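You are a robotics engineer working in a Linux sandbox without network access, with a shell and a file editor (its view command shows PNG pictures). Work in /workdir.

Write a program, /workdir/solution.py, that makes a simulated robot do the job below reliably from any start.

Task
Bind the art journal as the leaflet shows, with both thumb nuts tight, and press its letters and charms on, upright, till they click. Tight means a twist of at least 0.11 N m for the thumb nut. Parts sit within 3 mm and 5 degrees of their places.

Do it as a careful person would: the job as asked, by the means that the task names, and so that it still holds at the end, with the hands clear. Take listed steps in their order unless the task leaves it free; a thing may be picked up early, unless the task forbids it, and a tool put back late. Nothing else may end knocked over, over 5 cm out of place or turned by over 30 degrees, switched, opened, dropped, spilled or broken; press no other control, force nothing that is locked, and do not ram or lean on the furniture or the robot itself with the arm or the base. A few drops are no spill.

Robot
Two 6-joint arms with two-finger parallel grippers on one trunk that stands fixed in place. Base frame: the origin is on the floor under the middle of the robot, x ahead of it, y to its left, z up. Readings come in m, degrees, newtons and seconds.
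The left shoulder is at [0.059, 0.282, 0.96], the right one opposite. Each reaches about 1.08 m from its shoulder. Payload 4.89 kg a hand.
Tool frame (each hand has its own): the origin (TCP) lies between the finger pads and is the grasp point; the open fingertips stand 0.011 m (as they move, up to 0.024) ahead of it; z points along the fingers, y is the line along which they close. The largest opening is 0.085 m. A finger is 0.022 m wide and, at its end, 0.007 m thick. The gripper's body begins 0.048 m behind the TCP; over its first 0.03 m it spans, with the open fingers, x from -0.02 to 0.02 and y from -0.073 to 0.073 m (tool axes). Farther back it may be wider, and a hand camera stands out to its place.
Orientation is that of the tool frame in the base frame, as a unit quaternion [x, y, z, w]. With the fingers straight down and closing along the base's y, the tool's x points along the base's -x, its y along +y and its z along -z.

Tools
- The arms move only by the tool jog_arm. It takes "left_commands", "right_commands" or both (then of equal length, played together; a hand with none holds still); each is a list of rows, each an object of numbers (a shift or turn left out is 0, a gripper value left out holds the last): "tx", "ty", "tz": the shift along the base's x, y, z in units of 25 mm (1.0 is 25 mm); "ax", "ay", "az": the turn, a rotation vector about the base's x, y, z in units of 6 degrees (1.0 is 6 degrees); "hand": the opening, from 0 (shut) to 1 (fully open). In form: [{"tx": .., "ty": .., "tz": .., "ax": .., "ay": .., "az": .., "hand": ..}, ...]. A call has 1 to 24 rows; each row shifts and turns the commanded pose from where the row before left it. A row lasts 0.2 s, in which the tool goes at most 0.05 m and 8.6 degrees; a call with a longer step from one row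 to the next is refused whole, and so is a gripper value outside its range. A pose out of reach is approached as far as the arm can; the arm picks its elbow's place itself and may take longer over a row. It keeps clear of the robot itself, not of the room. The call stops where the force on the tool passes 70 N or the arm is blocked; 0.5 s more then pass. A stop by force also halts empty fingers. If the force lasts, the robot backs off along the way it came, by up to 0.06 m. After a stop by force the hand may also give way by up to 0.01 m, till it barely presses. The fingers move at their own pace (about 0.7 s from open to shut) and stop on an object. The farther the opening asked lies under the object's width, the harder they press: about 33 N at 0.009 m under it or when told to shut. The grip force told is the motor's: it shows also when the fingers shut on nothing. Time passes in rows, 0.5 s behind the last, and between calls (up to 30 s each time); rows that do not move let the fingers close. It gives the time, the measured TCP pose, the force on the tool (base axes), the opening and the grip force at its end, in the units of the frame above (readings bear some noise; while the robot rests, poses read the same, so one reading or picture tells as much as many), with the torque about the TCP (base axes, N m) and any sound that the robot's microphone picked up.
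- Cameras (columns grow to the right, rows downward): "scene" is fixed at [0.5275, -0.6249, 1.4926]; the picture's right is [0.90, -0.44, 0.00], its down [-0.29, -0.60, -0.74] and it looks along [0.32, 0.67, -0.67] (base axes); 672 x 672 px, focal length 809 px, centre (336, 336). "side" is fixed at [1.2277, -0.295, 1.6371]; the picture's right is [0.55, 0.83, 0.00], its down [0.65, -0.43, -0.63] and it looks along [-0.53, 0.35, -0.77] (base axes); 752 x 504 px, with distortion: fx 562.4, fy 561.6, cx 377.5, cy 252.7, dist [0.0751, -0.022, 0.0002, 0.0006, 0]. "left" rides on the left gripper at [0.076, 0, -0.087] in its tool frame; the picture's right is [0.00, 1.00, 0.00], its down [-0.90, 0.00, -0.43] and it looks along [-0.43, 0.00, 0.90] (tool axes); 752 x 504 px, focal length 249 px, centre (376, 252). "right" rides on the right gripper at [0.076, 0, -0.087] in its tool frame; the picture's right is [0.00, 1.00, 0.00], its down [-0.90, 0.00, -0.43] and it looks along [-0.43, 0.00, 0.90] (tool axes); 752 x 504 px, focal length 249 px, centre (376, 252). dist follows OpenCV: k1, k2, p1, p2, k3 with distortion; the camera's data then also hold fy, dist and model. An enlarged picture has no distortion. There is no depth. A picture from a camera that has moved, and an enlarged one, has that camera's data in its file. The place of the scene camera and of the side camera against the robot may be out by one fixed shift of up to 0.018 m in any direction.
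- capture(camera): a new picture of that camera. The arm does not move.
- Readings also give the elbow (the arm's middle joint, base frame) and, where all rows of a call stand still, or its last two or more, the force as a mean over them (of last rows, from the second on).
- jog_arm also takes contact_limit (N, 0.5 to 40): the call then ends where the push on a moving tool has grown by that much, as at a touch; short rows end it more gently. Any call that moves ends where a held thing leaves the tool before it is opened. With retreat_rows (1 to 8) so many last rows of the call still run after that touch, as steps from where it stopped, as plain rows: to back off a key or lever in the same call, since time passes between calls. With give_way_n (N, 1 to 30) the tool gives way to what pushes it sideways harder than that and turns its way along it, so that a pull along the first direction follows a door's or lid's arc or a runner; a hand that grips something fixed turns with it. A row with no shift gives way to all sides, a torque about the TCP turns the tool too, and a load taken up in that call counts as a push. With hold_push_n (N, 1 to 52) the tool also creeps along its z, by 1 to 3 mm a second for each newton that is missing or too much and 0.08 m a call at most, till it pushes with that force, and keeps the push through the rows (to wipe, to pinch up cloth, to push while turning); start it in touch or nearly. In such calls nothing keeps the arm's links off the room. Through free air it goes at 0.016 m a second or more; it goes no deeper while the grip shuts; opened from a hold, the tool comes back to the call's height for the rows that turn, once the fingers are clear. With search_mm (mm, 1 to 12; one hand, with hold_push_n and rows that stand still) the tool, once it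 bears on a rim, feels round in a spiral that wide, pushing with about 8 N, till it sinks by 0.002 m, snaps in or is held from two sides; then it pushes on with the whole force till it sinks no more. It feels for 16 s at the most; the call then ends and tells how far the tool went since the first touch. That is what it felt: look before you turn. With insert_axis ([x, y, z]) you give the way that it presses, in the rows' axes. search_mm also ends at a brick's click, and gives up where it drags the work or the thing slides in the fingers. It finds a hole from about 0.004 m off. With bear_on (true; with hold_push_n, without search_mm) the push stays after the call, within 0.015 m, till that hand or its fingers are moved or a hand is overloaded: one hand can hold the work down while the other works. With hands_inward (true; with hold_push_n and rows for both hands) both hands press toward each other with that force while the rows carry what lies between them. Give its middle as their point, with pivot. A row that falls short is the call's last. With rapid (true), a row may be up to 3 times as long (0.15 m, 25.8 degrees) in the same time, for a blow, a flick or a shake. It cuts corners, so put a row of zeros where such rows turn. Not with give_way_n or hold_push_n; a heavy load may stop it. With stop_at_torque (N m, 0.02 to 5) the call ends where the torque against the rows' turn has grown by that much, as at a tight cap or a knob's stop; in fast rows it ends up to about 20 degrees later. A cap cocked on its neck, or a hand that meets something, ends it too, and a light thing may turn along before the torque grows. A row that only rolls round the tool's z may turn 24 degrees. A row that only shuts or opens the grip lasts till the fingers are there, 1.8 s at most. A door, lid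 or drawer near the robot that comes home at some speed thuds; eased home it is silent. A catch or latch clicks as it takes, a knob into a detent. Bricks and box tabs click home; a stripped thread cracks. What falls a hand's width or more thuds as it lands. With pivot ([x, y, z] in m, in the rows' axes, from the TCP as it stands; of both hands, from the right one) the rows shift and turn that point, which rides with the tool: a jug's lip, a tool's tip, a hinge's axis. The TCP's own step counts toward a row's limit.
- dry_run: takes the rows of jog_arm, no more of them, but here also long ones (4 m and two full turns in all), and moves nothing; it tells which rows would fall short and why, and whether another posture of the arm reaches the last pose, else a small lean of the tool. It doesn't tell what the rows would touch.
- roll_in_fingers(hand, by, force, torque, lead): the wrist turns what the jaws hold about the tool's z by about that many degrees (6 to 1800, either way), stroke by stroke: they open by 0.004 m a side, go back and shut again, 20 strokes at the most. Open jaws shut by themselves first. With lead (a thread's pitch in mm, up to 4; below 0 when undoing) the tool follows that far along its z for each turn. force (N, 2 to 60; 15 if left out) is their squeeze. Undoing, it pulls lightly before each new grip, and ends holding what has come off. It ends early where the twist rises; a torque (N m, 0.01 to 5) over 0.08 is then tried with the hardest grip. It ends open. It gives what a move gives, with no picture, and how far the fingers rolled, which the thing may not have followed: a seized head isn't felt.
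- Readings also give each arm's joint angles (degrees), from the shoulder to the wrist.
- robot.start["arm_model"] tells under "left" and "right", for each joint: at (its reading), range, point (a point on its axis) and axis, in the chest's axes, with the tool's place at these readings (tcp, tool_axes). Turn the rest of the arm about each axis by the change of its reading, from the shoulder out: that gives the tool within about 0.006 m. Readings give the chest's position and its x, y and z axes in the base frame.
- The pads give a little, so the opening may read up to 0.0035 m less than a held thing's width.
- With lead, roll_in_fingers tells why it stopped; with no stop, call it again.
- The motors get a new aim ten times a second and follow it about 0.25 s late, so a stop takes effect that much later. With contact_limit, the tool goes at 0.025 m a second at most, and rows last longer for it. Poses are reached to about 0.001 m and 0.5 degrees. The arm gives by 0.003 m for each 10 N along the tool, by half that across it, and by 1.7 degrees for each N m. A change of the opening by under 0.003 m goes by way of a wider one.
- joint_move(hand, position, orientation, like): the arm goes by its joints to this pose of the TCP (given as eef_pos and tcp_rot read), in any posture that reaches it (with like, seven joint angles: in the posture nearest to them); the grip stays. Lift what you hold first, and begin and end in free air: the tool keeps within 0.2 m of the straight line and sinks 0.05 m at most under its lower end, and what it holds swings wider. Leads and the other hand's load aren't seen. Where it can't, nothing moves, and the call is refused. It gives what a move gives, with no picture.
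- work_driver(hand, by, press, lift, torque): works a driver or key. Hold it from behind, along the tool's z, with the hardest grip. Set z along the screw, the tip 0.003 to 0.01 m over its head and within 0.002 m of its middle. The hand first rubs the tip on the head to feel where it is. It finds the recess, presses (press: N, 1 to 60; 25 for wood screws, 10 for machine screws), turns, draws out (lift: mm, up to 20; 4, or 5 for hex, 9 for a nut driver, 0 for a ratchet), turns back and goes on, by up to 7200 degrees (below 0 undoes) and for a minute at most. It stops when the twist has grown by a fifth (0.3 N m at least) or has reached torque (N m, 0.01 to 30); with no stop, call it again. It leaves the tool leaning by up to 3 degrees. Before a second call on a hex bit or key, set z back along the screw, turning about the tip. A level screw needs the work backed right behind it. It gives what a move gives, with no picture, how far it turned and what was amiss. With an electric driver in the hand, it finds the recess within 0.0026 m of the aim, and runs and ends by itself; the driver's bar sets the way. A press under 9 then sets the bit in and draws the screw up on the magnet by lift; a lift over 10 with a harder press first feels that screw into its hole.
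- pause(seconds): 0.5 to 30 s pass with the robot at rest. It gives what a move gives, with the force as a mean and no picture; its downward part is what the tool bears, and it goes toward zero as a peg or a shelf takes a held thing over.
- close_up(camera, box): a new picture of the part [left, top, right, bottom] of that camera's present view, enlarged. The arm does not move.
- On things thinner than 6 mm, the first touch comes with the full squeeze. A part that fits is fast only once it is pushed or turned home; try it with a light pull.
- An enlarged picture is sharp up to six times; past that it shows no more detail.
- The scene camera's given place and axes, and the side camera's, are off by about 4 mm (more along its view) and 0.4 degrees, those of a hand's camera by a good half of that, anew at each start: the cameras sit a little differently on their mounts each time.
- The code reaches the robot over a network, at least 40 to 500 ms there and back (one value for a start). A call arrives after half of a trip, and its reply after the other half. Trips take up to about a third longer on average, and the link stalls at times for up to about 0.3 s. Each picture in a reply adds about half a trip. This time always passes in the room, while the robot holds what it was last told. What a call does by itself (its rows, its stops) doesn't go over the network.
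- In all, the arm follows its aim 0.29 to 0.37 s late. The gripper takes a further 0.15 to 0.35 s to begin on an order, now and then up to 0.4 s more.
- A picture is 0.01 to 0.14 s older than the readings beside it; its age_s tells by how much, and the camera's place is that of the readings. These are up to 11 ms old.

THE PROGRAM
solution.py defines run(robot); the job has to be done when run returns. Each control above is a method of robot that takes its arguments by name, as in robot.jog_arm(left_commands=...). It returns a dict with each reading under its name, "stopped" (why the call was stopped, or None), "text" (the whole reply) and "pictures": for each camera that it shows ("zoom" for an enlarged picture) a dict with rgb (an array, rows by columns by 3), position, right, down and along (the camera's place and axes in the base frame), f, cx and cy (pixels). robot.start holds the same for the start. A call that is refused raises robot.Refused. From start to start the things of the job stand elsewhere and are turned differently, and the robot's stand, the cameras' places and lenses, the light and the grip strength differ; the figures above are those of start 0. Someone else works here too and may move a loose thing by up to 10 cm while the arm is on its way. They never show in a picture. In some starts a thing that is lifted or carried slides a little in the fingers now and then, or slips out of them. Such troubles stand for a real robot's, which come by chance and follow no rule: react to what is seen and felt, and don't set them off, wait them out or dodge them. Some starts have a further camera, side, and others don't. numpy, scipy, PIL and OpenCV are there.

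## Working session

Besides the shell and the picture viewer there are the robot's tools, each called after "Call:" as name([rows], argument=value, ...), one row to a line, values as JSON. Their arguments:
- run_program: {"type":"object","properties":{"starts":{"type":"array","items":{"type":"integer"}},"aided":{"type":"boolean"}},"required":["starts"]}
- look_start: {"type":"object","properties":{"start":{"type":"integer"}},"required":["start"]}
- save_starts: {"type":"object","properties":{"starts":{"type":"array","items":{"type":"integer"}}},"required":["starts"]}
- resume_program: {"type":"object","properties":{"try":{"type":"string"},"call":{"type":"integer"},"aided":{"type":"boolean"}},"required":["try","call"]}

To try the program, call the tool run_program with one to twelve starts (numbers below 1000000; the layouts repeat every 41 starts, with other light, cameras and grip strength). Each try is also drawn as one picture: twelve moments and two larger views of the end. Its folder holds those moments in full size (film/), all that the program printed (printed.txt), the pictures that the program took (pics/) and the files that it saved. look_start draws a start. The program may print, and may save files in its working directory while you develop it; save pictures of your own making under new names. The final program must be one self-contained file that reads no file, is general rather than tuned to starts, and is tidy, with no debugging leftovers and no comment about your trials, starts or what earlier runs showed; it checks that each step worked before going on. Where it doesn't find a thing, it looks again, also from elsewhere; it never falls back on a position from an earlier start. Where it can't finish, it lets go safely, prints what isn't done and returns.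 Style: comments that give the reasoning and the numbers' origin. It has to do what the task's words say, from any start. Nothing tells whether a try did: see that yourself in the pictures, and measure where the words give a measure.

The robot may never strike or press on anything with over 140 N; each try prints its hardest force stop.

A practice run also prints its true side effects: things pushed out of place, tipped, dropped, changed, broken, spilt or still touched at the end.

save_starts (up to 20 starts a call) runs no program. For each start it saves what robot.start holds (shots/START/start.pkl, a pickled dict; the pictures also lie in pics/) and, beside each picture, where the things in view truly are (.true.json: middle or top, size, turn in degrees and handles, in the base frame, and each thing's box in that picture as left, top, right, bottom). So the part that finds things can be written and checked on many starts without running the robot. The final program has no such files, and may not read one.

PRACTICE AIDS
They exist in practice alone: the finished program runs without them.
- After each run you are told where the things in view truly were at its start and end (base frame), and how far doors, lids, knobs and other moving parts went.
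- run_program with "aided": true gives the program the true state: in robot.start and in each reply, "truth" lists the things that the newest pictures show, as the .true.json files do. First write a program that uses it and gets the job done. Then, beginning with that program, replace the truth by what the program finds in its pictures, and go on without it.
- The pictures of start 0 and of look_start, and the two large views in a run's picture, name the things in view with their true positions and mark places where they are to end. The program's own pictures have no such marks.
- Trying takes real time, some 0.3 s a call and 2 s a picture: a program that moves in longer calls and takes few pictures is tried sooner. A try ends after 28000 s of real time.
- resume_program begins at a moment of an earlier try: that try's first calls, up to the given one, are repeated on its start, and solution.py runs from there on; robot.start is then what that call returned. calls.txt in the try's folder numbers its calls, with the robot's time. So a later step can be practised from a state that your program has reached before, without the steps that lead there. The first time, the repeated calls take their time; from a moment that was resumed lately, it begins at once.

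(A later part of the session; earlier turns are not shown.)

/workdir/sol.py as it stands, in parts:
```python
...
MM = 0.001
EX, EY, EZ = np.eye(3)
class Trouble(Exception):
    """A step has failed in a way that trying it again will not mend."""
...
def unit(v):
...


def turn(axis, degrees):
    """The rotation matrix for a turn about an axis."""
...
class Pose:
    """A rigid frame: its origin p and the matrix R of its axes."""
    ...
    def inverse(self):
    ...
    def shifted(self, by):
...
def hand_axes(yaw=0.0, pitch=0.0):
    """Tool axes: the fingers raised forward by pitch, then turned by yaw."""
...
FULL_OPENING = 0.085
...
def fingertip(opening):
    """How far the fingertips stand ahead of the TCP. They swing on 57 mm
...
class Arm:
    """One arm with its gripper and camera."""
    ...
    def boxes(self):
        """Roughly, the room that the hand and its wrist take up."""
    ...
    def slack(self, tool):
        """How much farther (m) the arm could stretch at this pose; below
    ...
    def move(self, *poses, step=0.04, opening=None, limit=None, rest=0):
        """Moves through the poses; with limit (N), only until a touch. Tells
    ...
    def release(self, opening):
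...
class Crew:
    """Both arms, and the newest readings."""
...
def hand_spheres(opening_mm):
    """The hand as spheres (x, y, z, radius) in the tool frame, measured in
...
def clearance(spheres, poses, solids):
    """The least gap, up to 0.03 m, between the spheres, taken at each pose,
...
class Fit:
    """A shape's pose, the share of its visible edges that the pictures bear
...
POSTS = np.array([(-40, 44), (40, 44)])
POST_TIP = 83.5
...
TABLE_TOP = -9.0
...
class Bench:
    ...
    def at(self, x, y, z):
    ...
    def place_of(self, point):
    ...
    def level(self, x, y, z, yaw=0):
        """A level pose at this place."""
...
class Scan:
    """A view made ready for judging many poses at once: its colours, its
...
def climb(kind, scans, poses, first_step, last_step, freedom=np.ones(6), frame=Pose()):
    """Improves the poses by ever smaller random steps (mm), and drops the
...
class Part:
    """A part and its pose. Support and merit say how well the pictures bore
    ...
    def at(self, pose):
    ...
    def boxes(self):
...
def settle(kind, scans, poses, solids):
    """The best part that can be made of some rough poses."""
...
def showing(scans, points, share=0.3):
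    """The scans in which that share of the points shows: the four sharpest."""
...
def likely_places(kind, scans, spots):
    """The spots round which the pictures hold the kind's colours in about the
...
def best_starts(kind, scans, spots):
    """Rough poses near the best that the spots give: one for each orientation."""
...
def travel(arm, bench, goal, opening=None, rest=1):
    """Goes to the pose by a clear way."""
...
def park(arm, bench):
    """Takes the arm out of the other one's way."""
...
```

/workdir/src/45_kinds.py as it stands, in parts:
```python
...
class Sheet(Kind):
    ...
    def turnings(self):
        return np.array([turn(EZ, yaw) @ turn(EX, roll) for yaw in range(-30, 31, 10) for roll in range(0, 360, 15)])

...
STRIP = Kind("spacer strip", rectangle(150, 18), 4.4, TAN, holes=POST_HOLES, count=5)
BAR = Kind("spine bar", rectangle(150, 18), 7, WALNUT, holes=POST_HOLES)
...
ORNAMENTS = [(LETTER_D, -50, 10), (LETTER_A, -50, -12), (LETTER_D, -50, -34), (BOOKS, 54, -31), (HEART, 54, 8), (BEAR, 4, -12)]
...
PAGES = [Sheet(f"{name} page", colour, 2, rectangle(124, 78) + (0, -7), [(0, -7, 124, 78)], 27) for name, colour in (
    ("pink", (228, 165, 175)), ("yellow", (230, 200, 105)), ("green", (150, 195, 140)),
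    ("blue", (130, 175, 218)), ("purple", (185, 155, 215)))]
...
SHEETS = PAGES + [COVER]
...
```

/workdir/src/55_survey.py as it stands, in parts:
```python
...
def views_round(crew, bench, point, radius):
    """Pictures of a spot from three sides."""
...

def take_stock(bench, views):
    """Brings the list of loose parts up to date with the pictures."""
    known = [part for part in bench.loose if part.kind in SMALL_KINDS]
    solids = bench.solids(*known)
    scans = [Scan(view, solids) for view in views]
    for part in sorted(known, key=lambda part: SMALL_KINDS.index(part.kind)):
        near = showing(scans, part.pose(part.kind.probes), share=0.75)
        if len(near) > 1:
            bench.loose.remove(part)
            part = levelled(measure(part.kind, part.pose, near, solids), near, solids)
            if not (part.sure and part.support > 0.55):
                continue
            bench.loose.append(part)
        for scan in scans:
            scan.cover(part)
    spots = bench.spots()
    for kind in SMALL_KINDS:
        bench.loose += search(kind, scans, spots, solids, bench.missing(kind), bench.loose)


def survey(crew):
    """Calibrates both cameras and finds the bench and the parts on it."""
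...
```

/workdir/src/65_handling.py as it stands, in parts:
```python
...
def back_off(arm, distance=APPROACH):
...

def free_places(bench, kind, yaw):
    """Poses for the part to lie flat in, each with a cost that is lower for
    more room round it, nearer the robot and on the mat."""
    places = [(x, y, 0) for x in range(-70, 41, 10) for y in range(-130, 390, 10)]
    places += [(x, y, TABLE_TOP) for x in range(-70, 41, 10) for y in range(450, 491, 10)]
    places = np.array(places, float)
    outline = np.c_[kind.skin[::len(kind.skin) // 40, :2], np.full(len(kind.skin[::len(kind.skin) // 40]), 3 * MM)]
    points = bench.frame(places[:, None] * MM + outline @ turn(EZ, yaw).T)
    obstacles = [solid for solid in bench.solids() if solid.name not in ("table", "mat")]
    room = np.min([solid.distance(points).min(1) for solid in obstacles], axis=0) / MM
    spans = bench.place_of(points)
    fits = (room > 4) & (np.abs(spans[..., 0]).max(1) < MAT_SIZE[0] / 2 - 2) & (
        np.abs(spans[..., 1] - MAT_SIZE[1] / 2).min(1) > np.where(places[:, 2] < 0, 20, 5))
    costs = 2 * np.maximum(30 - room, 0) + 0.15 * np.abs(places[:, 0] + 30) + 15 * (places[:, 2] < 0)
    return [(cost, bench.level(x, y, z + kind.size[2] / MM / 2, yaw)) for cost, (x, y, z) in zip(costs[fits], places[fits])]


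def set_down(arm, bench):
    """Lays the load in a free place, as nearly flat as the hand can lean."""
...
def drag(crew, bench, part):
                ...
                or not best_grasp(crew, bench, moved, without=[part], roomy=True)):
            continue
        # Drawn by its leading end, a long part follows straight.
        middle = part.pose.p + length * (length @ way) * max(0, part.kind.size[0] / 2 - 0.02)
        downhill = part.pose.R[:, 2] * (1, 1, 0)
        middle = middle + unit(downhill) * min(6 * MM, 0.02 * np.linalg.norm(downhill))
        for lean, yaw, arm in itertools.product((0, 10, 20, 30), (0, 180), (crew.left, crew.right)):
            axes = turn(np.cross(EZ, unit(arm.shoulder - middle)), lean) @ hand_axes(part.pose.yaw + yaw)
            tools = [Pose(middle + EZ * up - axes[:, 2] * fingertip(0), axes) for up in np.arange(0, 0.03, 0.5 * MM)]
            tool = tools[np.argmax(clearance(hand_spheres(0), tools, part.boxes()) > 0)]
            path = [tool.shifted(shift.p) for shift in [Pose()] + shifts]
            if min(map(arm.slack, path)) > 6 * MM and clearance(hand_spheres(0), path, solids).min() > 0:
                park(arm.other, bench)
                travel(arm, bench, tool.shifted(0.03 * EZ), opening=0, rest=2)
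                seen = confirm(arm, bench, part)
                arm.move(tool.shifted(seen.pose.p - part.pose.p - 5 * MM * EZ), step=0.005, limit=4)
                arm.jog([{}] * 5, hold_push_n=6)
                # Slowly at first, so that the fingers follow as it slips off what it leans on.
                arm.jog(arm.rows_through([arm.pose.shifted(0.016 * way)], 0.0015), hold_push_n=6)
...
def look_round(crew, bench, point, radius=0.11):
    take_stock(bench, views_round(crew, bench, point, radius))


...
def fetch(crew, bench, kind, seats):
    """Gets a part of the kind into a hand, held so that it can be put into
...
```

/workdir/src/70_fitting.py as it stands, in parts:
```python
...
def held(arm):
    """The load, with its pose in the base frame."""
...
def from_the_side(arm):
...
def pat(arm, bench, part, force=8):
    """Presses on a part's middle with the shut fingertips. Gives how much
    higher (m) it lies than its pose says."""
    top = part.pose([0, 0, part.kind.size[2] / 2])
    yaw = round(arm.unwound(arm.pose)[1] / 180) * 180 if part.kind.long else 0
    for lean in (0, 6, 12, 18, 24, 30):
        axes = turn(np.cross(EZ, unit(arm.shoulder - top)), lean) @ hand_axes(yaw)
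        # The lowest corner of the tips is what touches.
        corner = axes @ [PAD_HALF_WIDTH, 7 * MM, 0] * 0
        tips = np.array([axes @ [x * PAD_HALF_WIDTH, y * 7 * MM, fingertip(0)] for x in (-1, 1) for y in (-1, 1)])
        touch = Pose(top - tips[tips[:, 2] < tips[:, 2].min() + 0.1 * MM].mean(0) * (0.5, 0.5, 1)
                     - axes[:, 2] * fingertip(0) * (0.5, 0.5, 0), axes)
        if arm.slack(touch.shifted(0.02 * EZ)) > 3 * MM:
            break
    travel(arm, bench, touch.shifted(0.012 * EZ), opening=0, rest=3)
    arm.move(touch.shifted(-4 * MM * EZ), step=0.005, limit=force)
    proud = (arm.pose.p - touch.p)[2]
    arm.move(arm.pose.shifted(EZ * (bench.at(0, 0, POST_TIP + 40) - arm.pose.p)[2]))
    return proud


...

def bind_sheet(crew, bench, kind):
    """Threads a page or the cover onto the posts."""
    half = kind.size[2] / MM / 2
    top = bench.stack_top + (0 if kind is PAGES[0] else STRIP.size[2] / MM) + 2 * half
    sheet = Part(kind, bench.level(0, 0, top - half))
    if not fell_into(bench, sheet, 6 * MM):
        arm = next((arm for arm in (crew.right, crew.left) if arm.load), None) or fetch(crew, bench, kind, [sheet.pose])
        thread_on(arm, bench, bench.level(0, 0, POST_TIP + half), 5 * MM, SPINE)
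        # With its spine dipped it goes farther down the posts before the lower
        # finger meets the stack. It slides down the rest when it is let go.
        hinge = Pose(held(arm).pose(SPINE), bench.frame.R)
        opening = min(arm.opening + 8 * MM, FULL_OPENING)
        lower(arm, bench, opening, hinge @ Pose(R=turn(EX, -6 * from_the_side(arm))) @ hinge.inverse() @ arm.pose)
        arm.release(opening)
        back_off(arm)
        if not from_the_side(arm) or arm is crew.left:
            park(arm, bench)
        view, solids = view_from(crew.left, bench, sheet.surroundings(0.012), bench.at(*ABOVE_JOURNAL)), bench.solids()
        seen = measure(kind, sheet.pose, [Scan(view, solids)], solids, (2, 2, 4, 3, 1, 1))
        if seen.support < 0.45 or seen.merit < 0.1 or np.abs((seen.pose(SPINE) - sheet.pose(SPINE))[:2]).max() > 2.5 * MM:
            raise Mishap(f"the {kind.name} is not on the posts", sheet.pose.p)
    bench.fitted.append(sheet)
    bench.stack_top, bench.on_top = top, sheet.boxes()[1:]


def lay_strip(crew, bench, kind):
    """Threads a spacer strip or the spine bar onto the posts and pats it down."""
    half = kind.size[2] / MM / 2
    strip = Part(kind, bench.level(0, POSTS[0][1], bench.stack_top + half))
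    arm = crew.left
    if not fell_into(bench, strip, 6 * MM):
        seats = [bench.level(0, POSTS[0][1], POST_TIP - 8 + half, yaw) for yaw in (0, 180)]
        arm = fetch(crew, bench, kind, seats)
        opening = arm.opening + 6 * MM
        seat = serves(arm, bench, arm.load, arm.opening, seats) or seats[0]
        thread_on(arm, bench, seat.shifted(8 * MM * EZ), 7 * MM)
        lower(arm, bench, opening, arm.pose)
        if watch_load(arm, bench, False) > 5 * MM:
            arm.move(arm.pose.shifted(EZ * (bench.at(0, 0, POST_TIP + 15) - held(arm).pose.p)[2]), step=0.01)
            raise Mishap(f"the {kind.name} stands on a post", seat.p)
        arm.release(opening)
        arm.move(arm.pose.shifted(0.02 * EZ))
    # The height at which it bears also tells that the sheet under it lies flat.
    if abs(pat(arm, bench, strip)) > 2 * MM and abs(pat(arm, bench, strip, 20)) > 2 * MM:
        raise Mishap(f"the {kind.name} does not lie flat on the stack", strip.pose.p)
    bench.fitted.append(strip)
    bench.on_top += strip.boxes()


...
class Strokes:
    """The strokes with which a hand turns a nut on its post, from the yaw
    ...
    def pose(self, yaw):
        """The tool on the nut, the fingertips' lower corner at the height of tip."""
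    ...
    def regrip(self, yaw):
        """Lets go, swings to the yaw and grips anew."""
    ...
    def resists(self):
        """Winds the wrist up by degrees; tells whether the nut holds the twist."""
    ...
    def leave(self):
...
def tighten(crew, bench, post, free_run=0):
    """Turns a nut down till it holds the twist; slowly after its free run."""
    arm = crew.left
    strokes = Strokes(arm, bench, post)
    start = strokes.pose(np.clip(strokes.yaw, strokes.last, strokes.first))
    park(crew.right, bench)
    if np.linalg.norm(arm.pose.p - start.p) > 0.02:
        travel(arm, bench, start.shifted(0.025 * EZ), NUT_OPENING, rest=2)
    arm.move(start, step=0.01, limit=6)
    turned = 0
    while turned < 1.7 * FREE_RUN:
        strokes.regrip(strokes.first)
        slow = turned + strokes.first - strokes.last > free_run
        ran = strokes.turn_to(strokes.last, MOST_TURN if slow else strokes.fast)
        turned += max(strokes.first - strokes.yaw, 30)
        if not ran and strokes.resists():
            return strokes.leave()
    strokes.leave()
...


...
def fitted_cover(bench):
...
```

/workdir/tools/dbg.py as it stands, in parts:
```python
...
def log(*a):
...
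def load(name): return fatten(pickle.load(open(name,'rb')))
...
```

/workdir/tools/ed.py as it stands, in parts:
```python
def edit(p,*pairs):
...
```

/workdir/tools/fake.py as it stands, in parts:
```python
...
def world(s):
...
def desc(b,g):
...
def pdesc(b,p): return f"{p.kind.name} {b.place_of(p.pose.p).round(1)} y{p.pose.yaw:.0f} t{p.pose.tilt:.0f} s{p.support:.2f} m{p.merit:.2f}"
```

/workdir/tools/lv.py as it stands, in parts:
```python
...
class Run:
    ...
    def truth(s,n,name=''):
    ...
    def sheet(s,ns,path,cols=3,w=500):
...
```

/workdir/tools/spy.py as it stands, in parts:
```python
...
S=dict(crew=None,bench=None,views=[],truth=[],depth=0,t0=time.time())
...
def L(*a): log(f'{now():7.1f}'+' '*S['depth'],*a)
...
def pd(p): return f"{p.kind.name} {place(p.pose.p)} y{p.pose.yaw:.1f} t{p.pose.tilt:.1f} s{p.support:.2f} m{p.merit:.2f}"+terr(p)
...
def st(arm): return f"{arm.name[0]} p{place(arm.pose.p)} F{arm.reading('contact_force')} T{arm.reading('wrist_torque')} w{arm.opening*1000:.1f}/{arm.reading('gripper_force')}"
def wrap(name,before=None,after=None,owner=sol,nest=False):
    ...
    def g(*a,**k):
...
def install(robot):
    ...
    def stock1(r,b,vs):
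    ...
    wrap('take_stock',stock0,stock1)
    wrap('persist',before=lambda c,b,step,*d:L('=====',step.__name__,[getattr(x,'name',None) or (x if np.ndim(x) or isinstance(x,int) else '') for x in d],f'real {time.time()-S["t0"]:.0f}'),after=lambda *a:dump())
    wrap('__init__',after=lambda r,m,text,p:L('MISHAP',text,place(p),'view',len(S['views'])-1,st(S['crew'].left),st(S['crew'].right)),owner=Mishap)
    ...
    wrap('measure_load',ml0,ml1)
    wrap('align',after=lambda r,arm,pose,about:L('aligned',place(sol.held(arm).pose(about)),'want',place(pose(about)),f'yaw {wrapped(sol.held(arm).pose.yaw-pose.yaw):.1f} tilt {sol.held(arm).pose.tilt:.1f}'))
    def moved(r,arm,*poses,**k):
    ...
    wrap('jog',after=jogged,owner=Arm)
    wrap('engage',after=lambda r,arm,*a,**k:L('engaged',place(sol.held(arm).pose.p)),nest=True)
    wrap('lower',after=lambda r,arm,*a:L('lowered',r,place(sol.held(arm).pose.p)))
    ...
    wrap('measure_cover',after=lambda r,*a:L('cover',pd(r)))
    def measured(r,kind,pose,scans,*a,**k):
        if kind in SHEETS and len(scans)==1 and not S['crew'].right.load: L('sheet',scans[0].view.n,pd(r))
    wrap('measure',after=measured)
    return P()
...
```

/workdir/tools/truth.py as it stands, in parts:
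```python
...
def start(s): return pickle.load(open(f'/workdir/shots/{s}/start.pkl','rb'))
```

```bash
cd /workdir && cat runs/015_start4/log.txt | cut -c1-330 | head; cat runs/015_start4/calls.txt | tail -12 | cut -c1-200; sed -n 22,36p runs/018_start8/log.txt | cut -c1-220; grep -n "load" runs/018_start4/log.txt runs/018_start8/log.txt runs/018_start7/log.txt runs/018_start19/log.txt | awk '{ if ($0 ~ /moved/) print }' | sed -E 's/.*start([0-9]+)\/log.txt:[0-9]+: *([0-9.]+) .*moved ([0-9.]+) (\[[^]]*\]) (\[[^]]*\]) ([a-z]+ [a-zA-Z]+).*/\1 \2 \3 \4 \5 \6/' | awk '$3>2.5' | head -50
```

```text
----- pink page
taken t 33.9 p [ 636.7 -188.7  899.6] F [-0.6, -0.4, -0.3] T [0.01, 0.03, 0.0] w 0.0064 38.9  {}
hover t 36.7 p [636.6 -70.2 966.7] F [-0.4, 0.5, -0.1] T [-0.01, 0.0, 0.0] w 0.0 32.5 stopped in row 11 (right hand): the held thing left the tool; the commanded pose is now th {}
look t 40.0 p [ 741.3  -13.9 1070.5] F [-0.1, 0.9, 0.8] T [0.01, -0.03, -0.02] w 0.0855 0.0  {}
fit [ 0.06  1.03 -0.5   0.01  0.19  0.39] 0.15534237027168274 [ 0.36  0.27  0.56 12.75 13.67  7.01]
aligned [array([-39.68,  44.31,  89.34]), array([40.31, 44.06, 89.26])]
down 0.031 True t 45.0 p [636.2  31.4 847. ] F [-1.0, 0.1, -0.5] T [0.02, 0.01, -0.01] w 0.0 32.2  {}
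out t 48.2 p [592.7  24.4 846.9] F [0.2, 0.7, -0.6] T [0.01, -0.01, 0.02] w 0.0139 0.0  {}
strip [-83.78 324.94   9.72] -90.06166607077999 0.6960442066192627
True
31 55.1 s close_up
32 58.8 s jog_arm
33 61.1 s jog_arm
34 62.9 s jog_arm
35 64.2 s jog_arm
36 68.0 s jog_arm
37 68.2 s close_up
38 69.6 s jog_arm
39 72.6 s jog_arm
40 74.4 s jog_arm
41 75.6 s jog_arm
42 77.6 s jog_arm
  124.4 engaged [ 0.2 -0.2 79.5]
  126.4 lowered True [-0.3  0.1 52. ]
  129.9 sheet 25 pink page [ 0.5 -0.6 34.8] y-0.0 t0.1 s0.80 m0.20 | err[ 0.5  0.3 -2.2] ty0 tt0
  129.9 ===== lay_strip ['spacer strip'] real 196
  129.9 pick spacer strip [-35.  176.2   2. ] y150.9 t0.0 s0.95 m0.85 | err[-0.   0.2 -0.1] ty151 tt0 -> l D c4 yaw-29 lean0 o28 in[ 0.   0.  22.7]
  137.4  confirm 26 spacer strip [-34.9 176.    1.9] y150.9 t0.1 s0.98 m0.65 | err[ 0.   0.  -0.2] ty151 tt0
  144.7 picked l p[-34.7 175.8  49.1] F[0.4, -0.2, 0.2] T[0.02, 0.01, 0.0] w18.0/22.4
  147.1  HEARD thud
  147.1  STOP stopped in row 8 (left hand): the held thing left the tool; the commanded pose is now the measured one
  147.1  MISHAP the spacer strip slipped out of the fingers [-13.1  91.6 102.1] view 26 l p[-13.2  91.5 124.7] F[-0.6, 0.1, 0.4] T[-0.06, -0.09, -0.01] w0.1/16.9 r p[-228.8 -509.   271.8] F[-1.2, 1.1, 0.4] T[-0.09, -0.05
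  156.2 stock views [27, 28, 29] missing []
  156.2     letter D [ 14.8 214.7   6.2] y-0.5 t1.9 s0.80 m0.45 | err[70.8 -0.4  1.1] ty-37 tt0
  156.2     letter A [-56.  214.7   5.8] y-36.5 t1.2 s0.85 m0.48 | err[ 0.  -0.3  0.7] ty-37 tt0
  156.2     spacer strip [-28.8  77.    2. ] y174.8 t0.0 s0.86 m0.74 | err[ 0.1  0.  -0.1] ty-5 tt180
  156.2 pick spacer strip [ 42.1 325.2  10. ] y90.0 t0.0 s0.90 m0.72 | err[ 0.2  0.2 -0.1] ty90 tt0 -> l D c9 yaw90 lean0 o28 in[ 0.   0.  21.2]
4 471.7 3.6 [-1.3  0.2  2.3] [0.2 3.1 8. ] thumb nut
8 319.3 3.2 [ 1.3  0.3 -1.5] [0.5 1.  0.1] spacer strip
8 323.9 3.7 [-1.5 -0.1  2. ] [-0.9 -1.  -0. ] spacer strip
8 558.5 3.0 [0.2 0.1 2.8] [-0.8 -0.1 -0.1] spine bar
8 594.5 3.1 [-1.4  0.2  2.2] [-0.5  1.6  4.9] thumb nut
8 865.0 4.6 [-0.9  0.2  4.3] [-0.3  1.1 -0.2] letter A
8 1098.9 5.1 [ 1.8  0.6 -3.6] [-4.7 -1.1 -1.8] heart charm
7 169.6 6.5 [ 3.  -0.4 -1.3] [ 0.   2.2 -0.2] yellow page
7 492.7 4.7 [ 2.  -0.7  0.4] [ 0.1  1.8 -0.3] front cover
7 827.8 3.1 [-0.9 -0.3  1.4] [-2.7  6.   2. ] letter D
```

View /workdir/runs/015_start4/film.png

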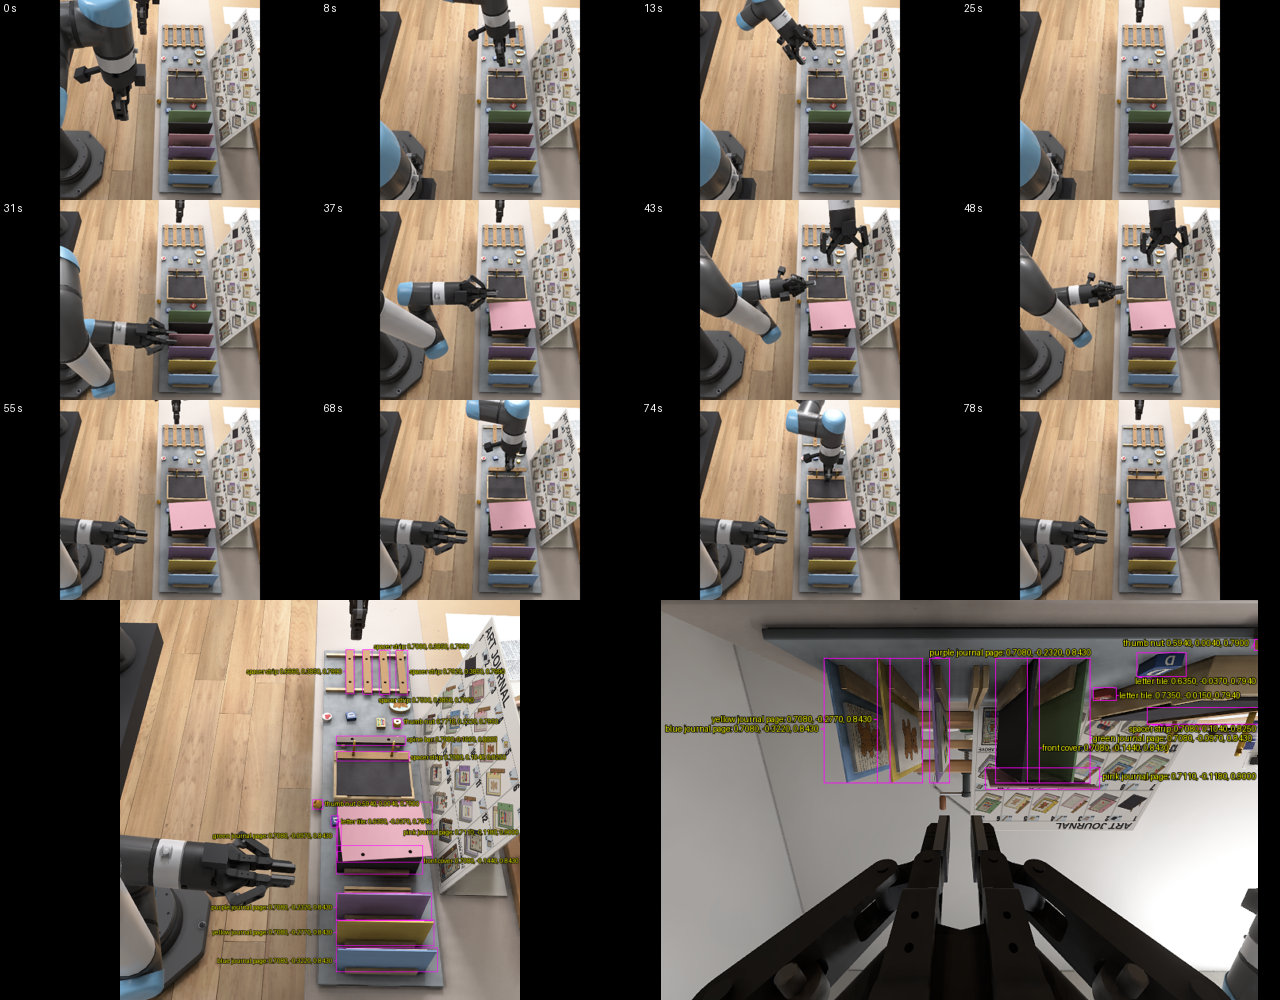

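```bash
cd /workdir && grep -E "stroke |pause|HEARD" runs/019_start8/log.txt | tail -32 | sed -E 's/p\[([^]]*)\] F\[[^]]*\]/p[\1]/' | cut -c1-170; python3 - <<'E'
import sys; sys.path[:0]=['/workdir','/workdir/tools']
import lv
r=lv.Run('018_start8'); print(len(r.V)); print(r.V[25]['truth'][:2])
r.sheet([20,21,22,23,24,25,66,67,68],'/tmp/a.png')
E
```

```text
  613.3 HEARD snap
  641.3 HEARD snap
  733.1 HEARD snap
  761.3 HEARD snap
  795.2 HEARD snap
  846.4 stroke True l p[-40.   44.  104.6] T[0.0, 0.01, 0.02] w18.6/22.8 turned 420 by 330 dt 9.4 real 2362
  856.5 stroke True l p[-40.   44.4 104.7] T[-0.01, 0.01, 0.01] w18.1/23.0 turned 750 by 330 dt 10.1 real 2417
  866.5 stroke True l p[-40.3  44.2 104.5] T[-0.03, 0.0, 0.01] w17.4/23.0 turned 1080 by 330 dt 10.0 real 2473
  876.6 stroke True l p[-40.1  44.4 105. ] T[0.04, 0.01, -0.02] w18.5/22.5 turned 1410 by 330 dt 10.1 real 2523
  886.5 stroke True l p[-40.5  44.1 104.7] T[-0.02, -0.01, -0.02] w18.5/22.9 turned 1740 by 330 dt 9.9 real 2567
  900.9 stroke True l p[-38.7  44.4 104.5] T[0.02, 0.0, 0.09] w17.1/22.9 turned 2070 by 329 dt 14.4 real 2666
  912.7 stroke False l p[-39.8  44.4 104.1] T[0.02, 0.02, -0.12] w17.1/22.3 turned 2216 by 146 dt 11.8 real 2716
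  914.6 pause l p[-39.7  44.4 104.1] T[-0.03, 0.01, -0.04] w17.1/22.5
  918.5 stroke False l p[-39.7  44.  106.1] T[-0.01, 0.03, -0.09] w17.1/23.0 turned 2219 by 3 dt 3.9 real 2736
  920.4 pause l p[-39.7  44.  106.1] T[0.02, 0.0, -0.01] w17.1/23.0
  924.2 stroke False l p[-39.6  44.  106. ] T[0.02, -0.03, -0.08] w17.1/22.2 turned 2221 by 3 dt 3.8 real 2753
  926.0 pause l p[-39.6  44.  106. ] T[0.04, -0.02, -0.06] w17.1/22.7
  975.0 stroke True l p[ 40.3  44.3 104.9] T[0.0, -0.02, 0.05] w18.1/22.3 turned 420 by 330 dt 9.5 real 2892
  985.1 stroke True l p[ 40.2  43.9 105.8] T[-0.02, -0.01, -0.01] w18.4/22.5 turned 750 by 330 dt 10.1 real 2923
  995.0 stroke True l p[ 40.2  44.  105.6] T[0.01, 0.0, -0.02] w17.1/23.0 turned 1080 by 330 dt 9.9 real 2959
 1004.9 stroke True l p[ 40.5  43.9 105.9] T[0.06, 0.0, -0.02] w18.3/22.6 turned 1411 by 331 dt 9.9 real 2998
 1015.0 stroke True l p[ 40.5  44.3 105.7] T[0.01, -0.03, 0.03] w18.3/23.3 turned 1741 by 331 dt 10.1 real 3033
 1028.3 stroke False l p[ 40.3  43.8 105.6] T[-0.03, 0.0, -0.04] w17.4/22.4 turned 2006 by 265 dt 13.3 real 3095
 1030.1 pause l p[ 40.3  43.8 105.6] T[0.02, 0.01, -0.02] w17.4/22.8
 1040.7 stroke False l p[ 40.4  43.7 104.7] T[-0.04, -0.02, -0.06] w17.1/23.1 turned 2052 by 46 dt 10.6 real 3132
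 1042.5 pause l p[ 40.4  43.7 104.7] T[-0.02, 0.0, -0.03] w17.1/22.7
 1046.3 stroke False l p[ 40.2  43.8 105.7] T[0.01, 0.01, -0.04] w17.1/22.6 turned 2053 by 1 dt 3.8 real 3149
 1048.2 pause l p[ 40.2  43.8 105.7] T[-0.03, 0.04, 0.0] w17.1/22.9
120
[{'name': 'pink journal page', 'centre': [0.708, 0.059, 0.826], 'size': [0.108, 0.15, 0.006], 'yaw': -90.0, 'tilt': 0, 'foot_top_z': [0.823, 0.829]}, {'name': 'spacer strip', 'centre': [0.673, 0.236, 0.791], 'size': [0.018, 0.15, 0.004], 'yaw': 61.0, 'tilt': 0, 'foot_top_z': [0.789, 0.793]}]
```

View /tmp/a.png

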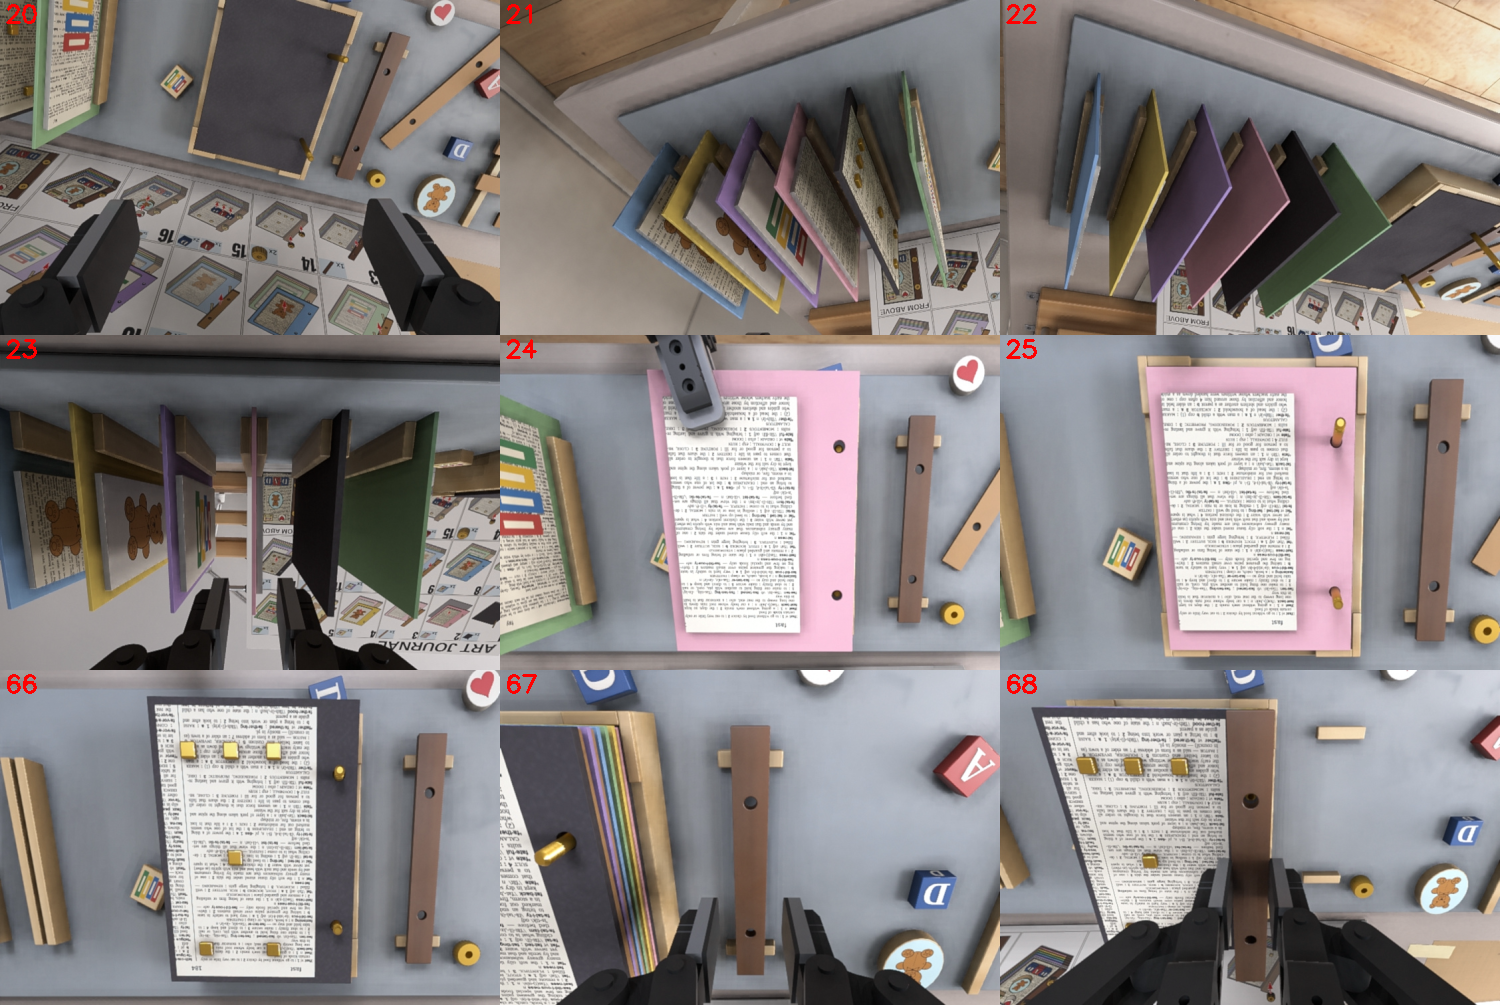

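```bash
cd /workdir && cat > src/80_job.py <<'E'
# ======================================================================
# The job
# ======================================================================

def leaflet_steps():
    """The steps in the leaflet's order: a name, a function and its details."""
    for sheet, strip in zip(SHEETS, [STRIP] * len(PAGES) + [BAR]):
        yield f"the {sheet.name}", bind_sheet, sheet
        yield f"the {strip.name} on the {sheet.name}", lay_strip, strip
    yield "the near thumb nut", screw_nut, POSTS[0]
    yield "the far thumb nut", screw_nut, POSTS[1]
    # The second nut presses the stack down further, which may ease the first.
    yield "tightening the near thumb nut again", tighten, POSTS[0]
    yield "measuring the cover's studs", measure_cover
    for ornament in ORNAMENTS:
        yield f"the {ornament[0].name}", press_ornament, *ornament
    yield "the last check", inspect


def empty_hand(arm, bench):
    """Lays down what the hand holds and takes it up out of the work. Gives
    the place of what it laid down, if anything."""
    if arm.load:
        if arm.load.kind in SHEETS:
            return lay_aside(arm, bench)
        rise(arm, bench)
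        return set_down(arm, bench)
    if clearance(arm.spheres(), [arm.pose], bench.solids())[0] < 0.01:
        back_off(arm)
    return None


def recover(crew, bench, mishap):
    """Frees the hands and sees how things lie where the mishap was."""
    points = [empty_hand(arm, bench) for arm in (crew.left, crew.right)]
    points = [point for point in points if point is not None] or [mishap.point]
    for point in points:
        look_round(crew, bench, point, 0.14)


def persist(crew, bench, step, *details):
    """Does a step of the job, beginning it anew after each mishap."""
    mishap = None
    for _ in range(8):
        try:
            if mishap:
                recover(crew, bench, mishap)
            return step(crew, bench, *details)
        except Mishap as latest:
            print(f"Trying again: {latest}.")
            mishap = latest
    raise Trouble(str(mishap))


def clear_hands(crew, bench):
    for arm in (crew.left, crew.right):
        try:
            empty_hand(arm, bench)
            park(arm, bench)
        except (Trouble, Mishap) as trouble:
            print(f"The {arm.name} hand stays where it is: {trouble}.")


def run(robot):
    crew, bench, to_do = Crew(robot), None, list(leaflet_steps())
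    try:
        bench = survey(crew)
        while to_do:
            persist(crew, bench, *to_do[0][1:])
            to_do.pop(0)
        print("The journal is bound, and its letters and charms are on.")
    except (Trouble, Mishap) as trouble:
        print(f"Stopped: {trouble}. Not done: {', '.join(step[0] for step in to_do)}.")
    if bench:
        clear_hands(crew, bench)
E
python3 - <<'E'
import sys; sys.path.insert(0,'/workdir/tools')
from ed import edit
edit('src/70_fitting.py',
(("    for lean in (0, 6, 12, 18, 24, 30):\n        axes = turn(np.cross(EZ, unit(arm.shoulder - top))","    travel(arm, bench, touch.shifted(0.012"),
'''    for lean in (0, 6, 12, 18, 24, 30):
        touch = fingertips_on(part, top, turn(np.cross(EZ, unit(arm.shoulder - top)), lean) @ hand_axes(yaw))
        if arm.slack(touch.shifted(0.02 * EZ)) > 3 * MM:
            break
'''),
('''    arm.move(arm.pose.shifted(EZ * (bench.at(0, 0, POST_TIP + 40) - arm.pose.p)[2]))
    return proud''','''    rise(arm, bench)
    return proud'''),
('''            arm.move(arm.pose.shifted(EZ * (bench.at(0, 0, POST_TIP + 15) - held(arm).pose.p)[2]), step=0.01)
''',''),
('''        arm = next((arm for arm in (crew.right, crew.left) if arm.load), None) or fetch(crew, bench, kind, [sheet.pose])
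''','''        arm = fetch(crew, bench, kind, [sheet.pose])
'''),
('''        strokes.regrip(strokes.first)
        slow =''','''        strokes.regrip(strokes.first)
        if turned >= free_run and strokes.resists():
            return strokes.leave()
        slow ='''),
('''def bind_sheet(''','''def lay_aside(arm, bench):
    """Lays the held sheet on the stack, clear of the posts and jutting out at
    the front, where it can be gripped afresh. Gives that place."""
    kind = arm.load.kind
    place = bench.level(-32 * from_the_side(arm), -18, bench.stack_top + 8 + kind.size[2] / MM / 2)
    rise(arm, bench)
    travel(arm, bench, place.shifted(0.015 * EZ) @ arm.load.pose.inverse())
    arm.move(arm.pose.shifted(-0.025 * EZ), step=0.005, limit=3)
    arm.release(min(arm.opening + 12 * MM, FULL_OPENING))
    back_off(arm)
    return place.p


def bind_sheet('''),
)
edit('src/65_handling.py',
('''def free_places(''','''def rise(arm, bench):
    """Goes straight up till the fingers and their load are over the posts."""
    spheres = arm.spheres()
    spheres = spheres[spheres[:, 2] > 0]
    lift = bench.at(0, 0, POST_TIP + 12)[2] - arm.pose(spheres[:, :3])[:, 2].min()
    if lift > 0:
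        arm.move(arm.pose.shifted(lift * EZ), step=0.02, limit=15 if arm.load else None)


def fingertips_on(part, point, axes):
    """The pose in which the shut hand, coming down over the point, touches the part."""
    tools = [Pose(point + EZ * up - axes[:, 2] * fingertip(0), axes) for up in np.arange(0, 0.03, 0.25 * MM)]
    return tools[np.argmax(clearance(hand_spheres(0), tools, part.boxes()) > 0)]


def free_places('''),
('''            tools = [Pose(middle + EZ * up - axes[:, 2] * fingertip(0), axes) for up in np.arange(0, 0.03, 0.5 * MM)]
            tool = tools[np.argmax(clearance(hand_spheres(0), tools, part.boxes()) > 0)]
''','''            tool = fingertips_on(part, middle, axes)
'''),
('''    take_stock(bench, views_round(crew, bench, point, radius))''',
'''    # A sheet that has fallen may lie as high as the tops of those in the rack.
    height, radius = (0.06, 0.15) if any(map(bench.missing, SHEETS)) else (0.01, radius)
    take_stock(bench, views_round(crew, bench, np.r_[point[:2], bench.frame.p[2] + height], radius))'''),
)
edit('src/55_survey.py',
('''    """Brings the list of loose parts up to date with the pictures."""
''','''    """Brings the list of loose parts up to date with the pictures."""
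    for kind in filter(bench.missing, SHEETS):
        bench.loose += search_sheet(kind, views, bench)
'''),
('''def take_stock(''','''def search_sheet(kind, views, bench):
    """Finds a sheet that is out of its slot, however it lies. Gives a list."""
    solids = bench.solids()
    scans = [Scan(view, solids) for view in views]
    ranges = np.arange(-130, 131, 10), np.arange(-440, 300, 10), np.arange(5, 140, 10)
    spots = likely_places(kind, scans, bench.frame(np.stack(np.meshgrid(*ranges), -1).reshape(-1, 3) * MM))
    for _ in range(3):
        if not len(spots):
            break
        near = np.linalg.norm(spots - spots[0], axis=1) < 0.1
        middles = spots[near][:300].mean(0) + 0.02 * np.array(list(itertools.product((-1, 0, 1), repeat=3)))
        good = showing(scans, middles) or scans[:4]
        part = settle(kind, good, climb(kind, good, best_starts(kind, good, middles), 20, 4), solids)
        if part.support > 0.5 and part.merit > 0.2:
            return [part]
        spots = spots[~near]
    return []


def take_stock('''),
)
edit('src/45_kinds.py',
('''        return np.array([turn(EZ, yaw) @ turn(EX, roll) for yaw in range(-30, 31, 10) for roll in range(0, 360, 15)])''',
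'''        return np.array([turn(EZ, yaw) @ turn(EY, dip) @ turn(EX, roll) for yaw in range(-75, 91, 15)
                         for dip in (-20, 0, 20) for roll in range(0, 360, 15)])'''))
edit('tools/spy.py',
("after=lambda r,arm,pose,about:L('aligned'","after=lambda r,arm,pose,about,w:L('aligned'"),
(("    wrap('engage'","    def measured"),'''    wrap('thread_on',after=lambda r,arm,*a,**k:L('threaded',place(sol.held(arm).pose.p)),nest=True)
    wrap('feel_on',after=lambda r,arm,b,mouth,*a,**k:L('felt on',place(sol.held(arm).pose.p),'mouth',place(mouth.p)),nest=True)
    wrap('lower',after=lambda r,arm,*a:L('lowered',place(sol.held(arm).pose.p)))
    wrap('pat',after=lambda r,*a:L(f'pat {r*1000:.1f}'))
    wrap('lay_aside',after=lambda r,arm,*a:L('laid aside',st(arm)))
    wrap('fell_into',after=lambda r,*a:r and L('FELL INTO'))
    wrap('__init__',after=lambda r,s,*a:L('strokes lean',s.lean,round(s.first),round(s.last)),owner=Strokes)
    wrap('resists',after=lambda r,s:L('resists',r,st(s.arm),f'yaw {s.yaw:.1f}'),owner=Strokes)
    wrap('measure_cover',after=lambda r,c,b:L('cover',pd(sol.fitted_cover(b))))
    wrap('search_sheet',after=lambda r,k,vs,b:L('search_sheet',k.name,[v.n for v in vs],[pd(p)+str(p.pose.R.round(2).tolist()) for p in r]))
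'''),
("if kind in SHEETS and len(scans)==1 and not S['crew'].right.load:","if (kind in SHEETS and len(scans)==1 and not S['crew'].right.load) or S.get('step')=='inspect':"),
("before=lambda c,b,step,*d:L('====='","before=lambda c,b,step,*d:S.update(step=step.__name__) or L('====='"),
)
E
cat > tools/dry.py <<'E'
"""kinematic dry run of the whole job with perception stubbed out"""
import sys,time,traceback; sys.path[:0]=['/workdir','/workdir/tools']
import sol, fake, truth, numpy as np
from sol import *
class Robot:
    class Refused(Exception): pass
    def __init__(s,n):
        s.start=dict(truth.start(n%41)); s.r=dict(s.start); s.width={'left':0,'right':0}; s.calls=0; s.spun=0; s.log=[]
    def jog_arm(s,left_commands=None,right_commands=None,**o):
        name='left' if left_commands else 'right'; r=s.r=dict(s.r); r['heard']=None; r['stopped']=None; s.calls+=1
        p=np.array(r[name+'_eef_pos'],float); R=Rotation.from_quat(r[name+'_tcp_rot']).as_matrix(); arm=getattr(s.crew,name)
        for row in left_commands or right_commands:
            d=np.array([row.get(k,0) for k in('tx','ty','tz')])*.025; w=np.array([row.get(k,0) for k in('ax','ay','az')])*6
            roll=np.linalg.norm(w)>0 and abs(unit(w)@R[:,2])>.9995
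            if np.linalg.norm(d)>.05 or np.linalg.norm(w)>(24 if roll else 8.6): raise AssertionError(f'refused {d} {w}')
            if 'contact_limit' in o and s.floor is not None and d[2]<0 and (p+d)[2]<s.floor: p[2]=s.floor; r['stopped']='touch'; break
            p=p+d; R=cv2.Rodrigues(np.radians(w))[0]@R; r['time_s']+=.2 if 'contact_limit' not in o else max(.2,np.linalg.norm(d)/.025)
            if arm.slack(Pose(p,R))<0: s.log.append(f'short {name} {arm.slack(Pose(p,R)):.3f} at {s.bench.place_of(p).round()}')
            if 'hand' in row:
                assert 0<=row['hand']<=1,row; r[name+'_gripper_width']=max(row['hand']*.085,s.width[name] if row['hand']==0 else 0)
            if 'stop_at_torque' in o:
                s.spun-=w[2]
                if s.spun>2000: r['stopped']='torque'; break
        r[name+'_wrist_torque']=[0,0,.3*(s.spun>2000)]
        if 'search_mm' in o: r['heard']='snap'
        r['time_s']+=.8; r[name+'_eef_pos']=p; r[name+'_tcp_rot']=Rotation.from_matrix(R).as_quat()
        return r
    floor=None
orig={k:getattr(sol,k) for k in('pick_up','pat','screw_nut','set_down','drag','tighten','persist')}
def dry(n,world=None,verbose=False):
    rb=Robot(n); c=rb.crew=Crew(rb); b=rb.bench=(world or fake.world(n)[1]); notes=[]
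    for a in (c.left,c.right): rb.r[a.name+'_eef_pos']=[.48,.45*a.side,1.06]
    c.readings=rb.r
    Arm.look=lambda s,p:type('V',(),dict(arm=s))()
    sol.confirm=lambda a,b,p:p; sol.measure_load=lambda *a:0; sol.take_stock=lambda *a:None; sol.Scan=lambda *a:None
    sol.measure=lambda k,p,*a,**kw:Part(k,p); sol.fit_edges=lambda e,p,*a:Fit(p,1)
    def pick(b,g):
        rb.width[g.arm.name]=g.width; 
        if verbose: print(' ',fake.pdesc(b,g.part),fake.desc(b,g))
        if not g.direct: notes.append('restage '+g.part.kind.name)
        orig['pick_up'](b,g); rb.width[g.arm.name]=0
    def pat(arm,b,part,force=8):
        rb.width[arm.name]=0; r=orig['pat'](arm,b,part,force); assert abs(r+.004)<.0011,r; return 0
    def tighten(c,b,post,free=0):
        rb.width['left']=.017; s=Strokes(c.left,b,post)
        if s.lean: notes.append(f'nut lean {s.lean} span {s.first-s.last:.0f}')
        rb.spun=0 if free else 3000; orig['tighten'](c,b,post,free)
    def drag(c,b,p):
        rb.width={'left':0,'right':0}; r=orig['drag'](c,b,p); notes.append(f'drag {p.kind.name} {None if r is None else b.place_of(r).round()}')
        if r is not None and p.pose.tilt>10: p.pose=Pose(np.r_[r[:2],b.frame.p[2]+p.kind.size[2]/2+(TABLE_TOP*MM if abs(b.place_of(r)[0])>104 or abs(b.place_of(r)[1])>410 else 0)],turn(EZ,p.pose.yaw))
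        return r
    sol.pick_up,sol.pat,sol.tighten,sol.drag=pick,pat,tighten,drag
    sol.survey=lambda crew:b; sol.Crew=lambda r:c
    t=time.time()
    try: sol.run(rb)
    except Exception: traceback.print_exc()
    finally: sol.Crew=Crew
    print(n,f"K {b.frame.p[:2].round(2)} sim {rb.r['time_s']:.0f} calls {rb.calls} real {time.time()-t:.0f}",notes,rb.log[:3],len(rb.log),flush=True)
if __name__=='__main__':
    for n in sys.argv[1:]: dry(int(n),verbose=len(sys.argv)==2)
E
python3 tools/build.py && python3 tools/dry.py 8
```

```text
  pink page [  -0.5 -250.9   53.3] y-0 t91 s0.50 m0.30 r D c0 yaw1 lean74 o22 in[ 9.8 -2.  77.1]
  spacer strip [ -0.8 325.   10.2] y90 t0 s0.87 m0.67 l D c9 yaw-90 lean0 o28 in[ 0.  0. 21.]
  yellow page [   1.3 -341.5   53.1] y-0 t91 s0.49 m0.27 r D c0 yaw1 lean74 o22 in[ 9.8 -2.  77.1]
  spacer strip [-36.2 175.8   2.9] y151 t0 s0.74 m0.83 l D c3 yaw-29 lean0 o28 in[ 0.   0.  21.5]
  green page [  -0.5 -161.8   55.3] y0 t91 s0.60 m0.37 r D c0 yaw1 lean74 o22 in[ 9.8 -2.  77.1]
  spacer strip [-43.1 325.2  10.2] y90 t0 s0.73 m0.67 l D c9 yaw90 lean0 o28 in[ 0.  0. 21.]
  blue page [  -0.3 -384.6   54.3] y-0 t91 s0.42 m0.34 r D c0 yaw0 lean74 o22 in[ 9.8 -2.  77.1]
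  spacer strip [ 41.4 325.2  10.2] y90 t0 s0.70 m0.66 l D c9 yaw-90 lean0 o28 in[ 0.  0. 21.]
  purple page [   0.4 -295.4   53. ] y1 t90 s0.42 m0.34 r D c0 yaw1 lean73 o22 in[ 9.8 -2.  77.1]
  spacer strip [ 77.9 376.1   8.6] y95 t6 s0.79 m0.77 l D c19 yaw-85 lean5 o28 in[18.   0.  20.5]
  front cover [   1.3 -205.2   53. ] y-0 t90 s0.71 m0.20 r D c0 yaw0 lean74 o22 in[ 6.8  0.  87.6]
  spine bar [ -1.  105.9  12.4] y-180 t0 s0.85 m0.62 l D c0 yaw0 lean0 o28 in[ 0.   0.  21.2]
  thumb nut [-120.4  259.    -2. ] y101 t0 s0.75 m0.49 l D c0 yaw0 lean0 o26 in[ 0.   0.  20.3]
  thumb nut [ 68.5 143.1   6. ] y66 t0 s0.65 m0.64 l D c0 yaw0 lean0 o26 in[ 0.   0.  20.3]
  letter D [-96.9  39.9   5. ] y106 t0 s0.80 m0.42 l D c14 yaw16 lean0 o32 in[-6.  0. 21.]
  letter A [-56.8 214.8   6.9] y-36 t0 s0.75 m0.48 l D c13 yaw54 lean0 o32 in[-3.  0. 21.]
  letter D [ 14.1 215.    6.3] y-1 t0 s0.74 m0.53 l D c15 yaw89 lean0 o32 in[-3.  0. 21.]
  books charm [ 20.6 -86.5   5. ] y61 t0 s0.77 m0.44 l D c16 yaw61 lean5 o36 in[ 0.   0.  21.7]
  heart charm [-103.1  136.7    5.9] y-151 t0 s0.82 m0.67 l D c4 yaw-15 lean0 o32 in[ 0. -0. 21.]
  bear charm [ 72.7 215.5   5. ] y0 t0 s0.68 m0.55 l D c1 yaw0 lean0 o50 in[ 0.   0.  19.3]
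The journal is bound, and its letters and charms are on.
8 K [0.71 0.06] sim 653 calls 299 real 23 [] [] 0
```

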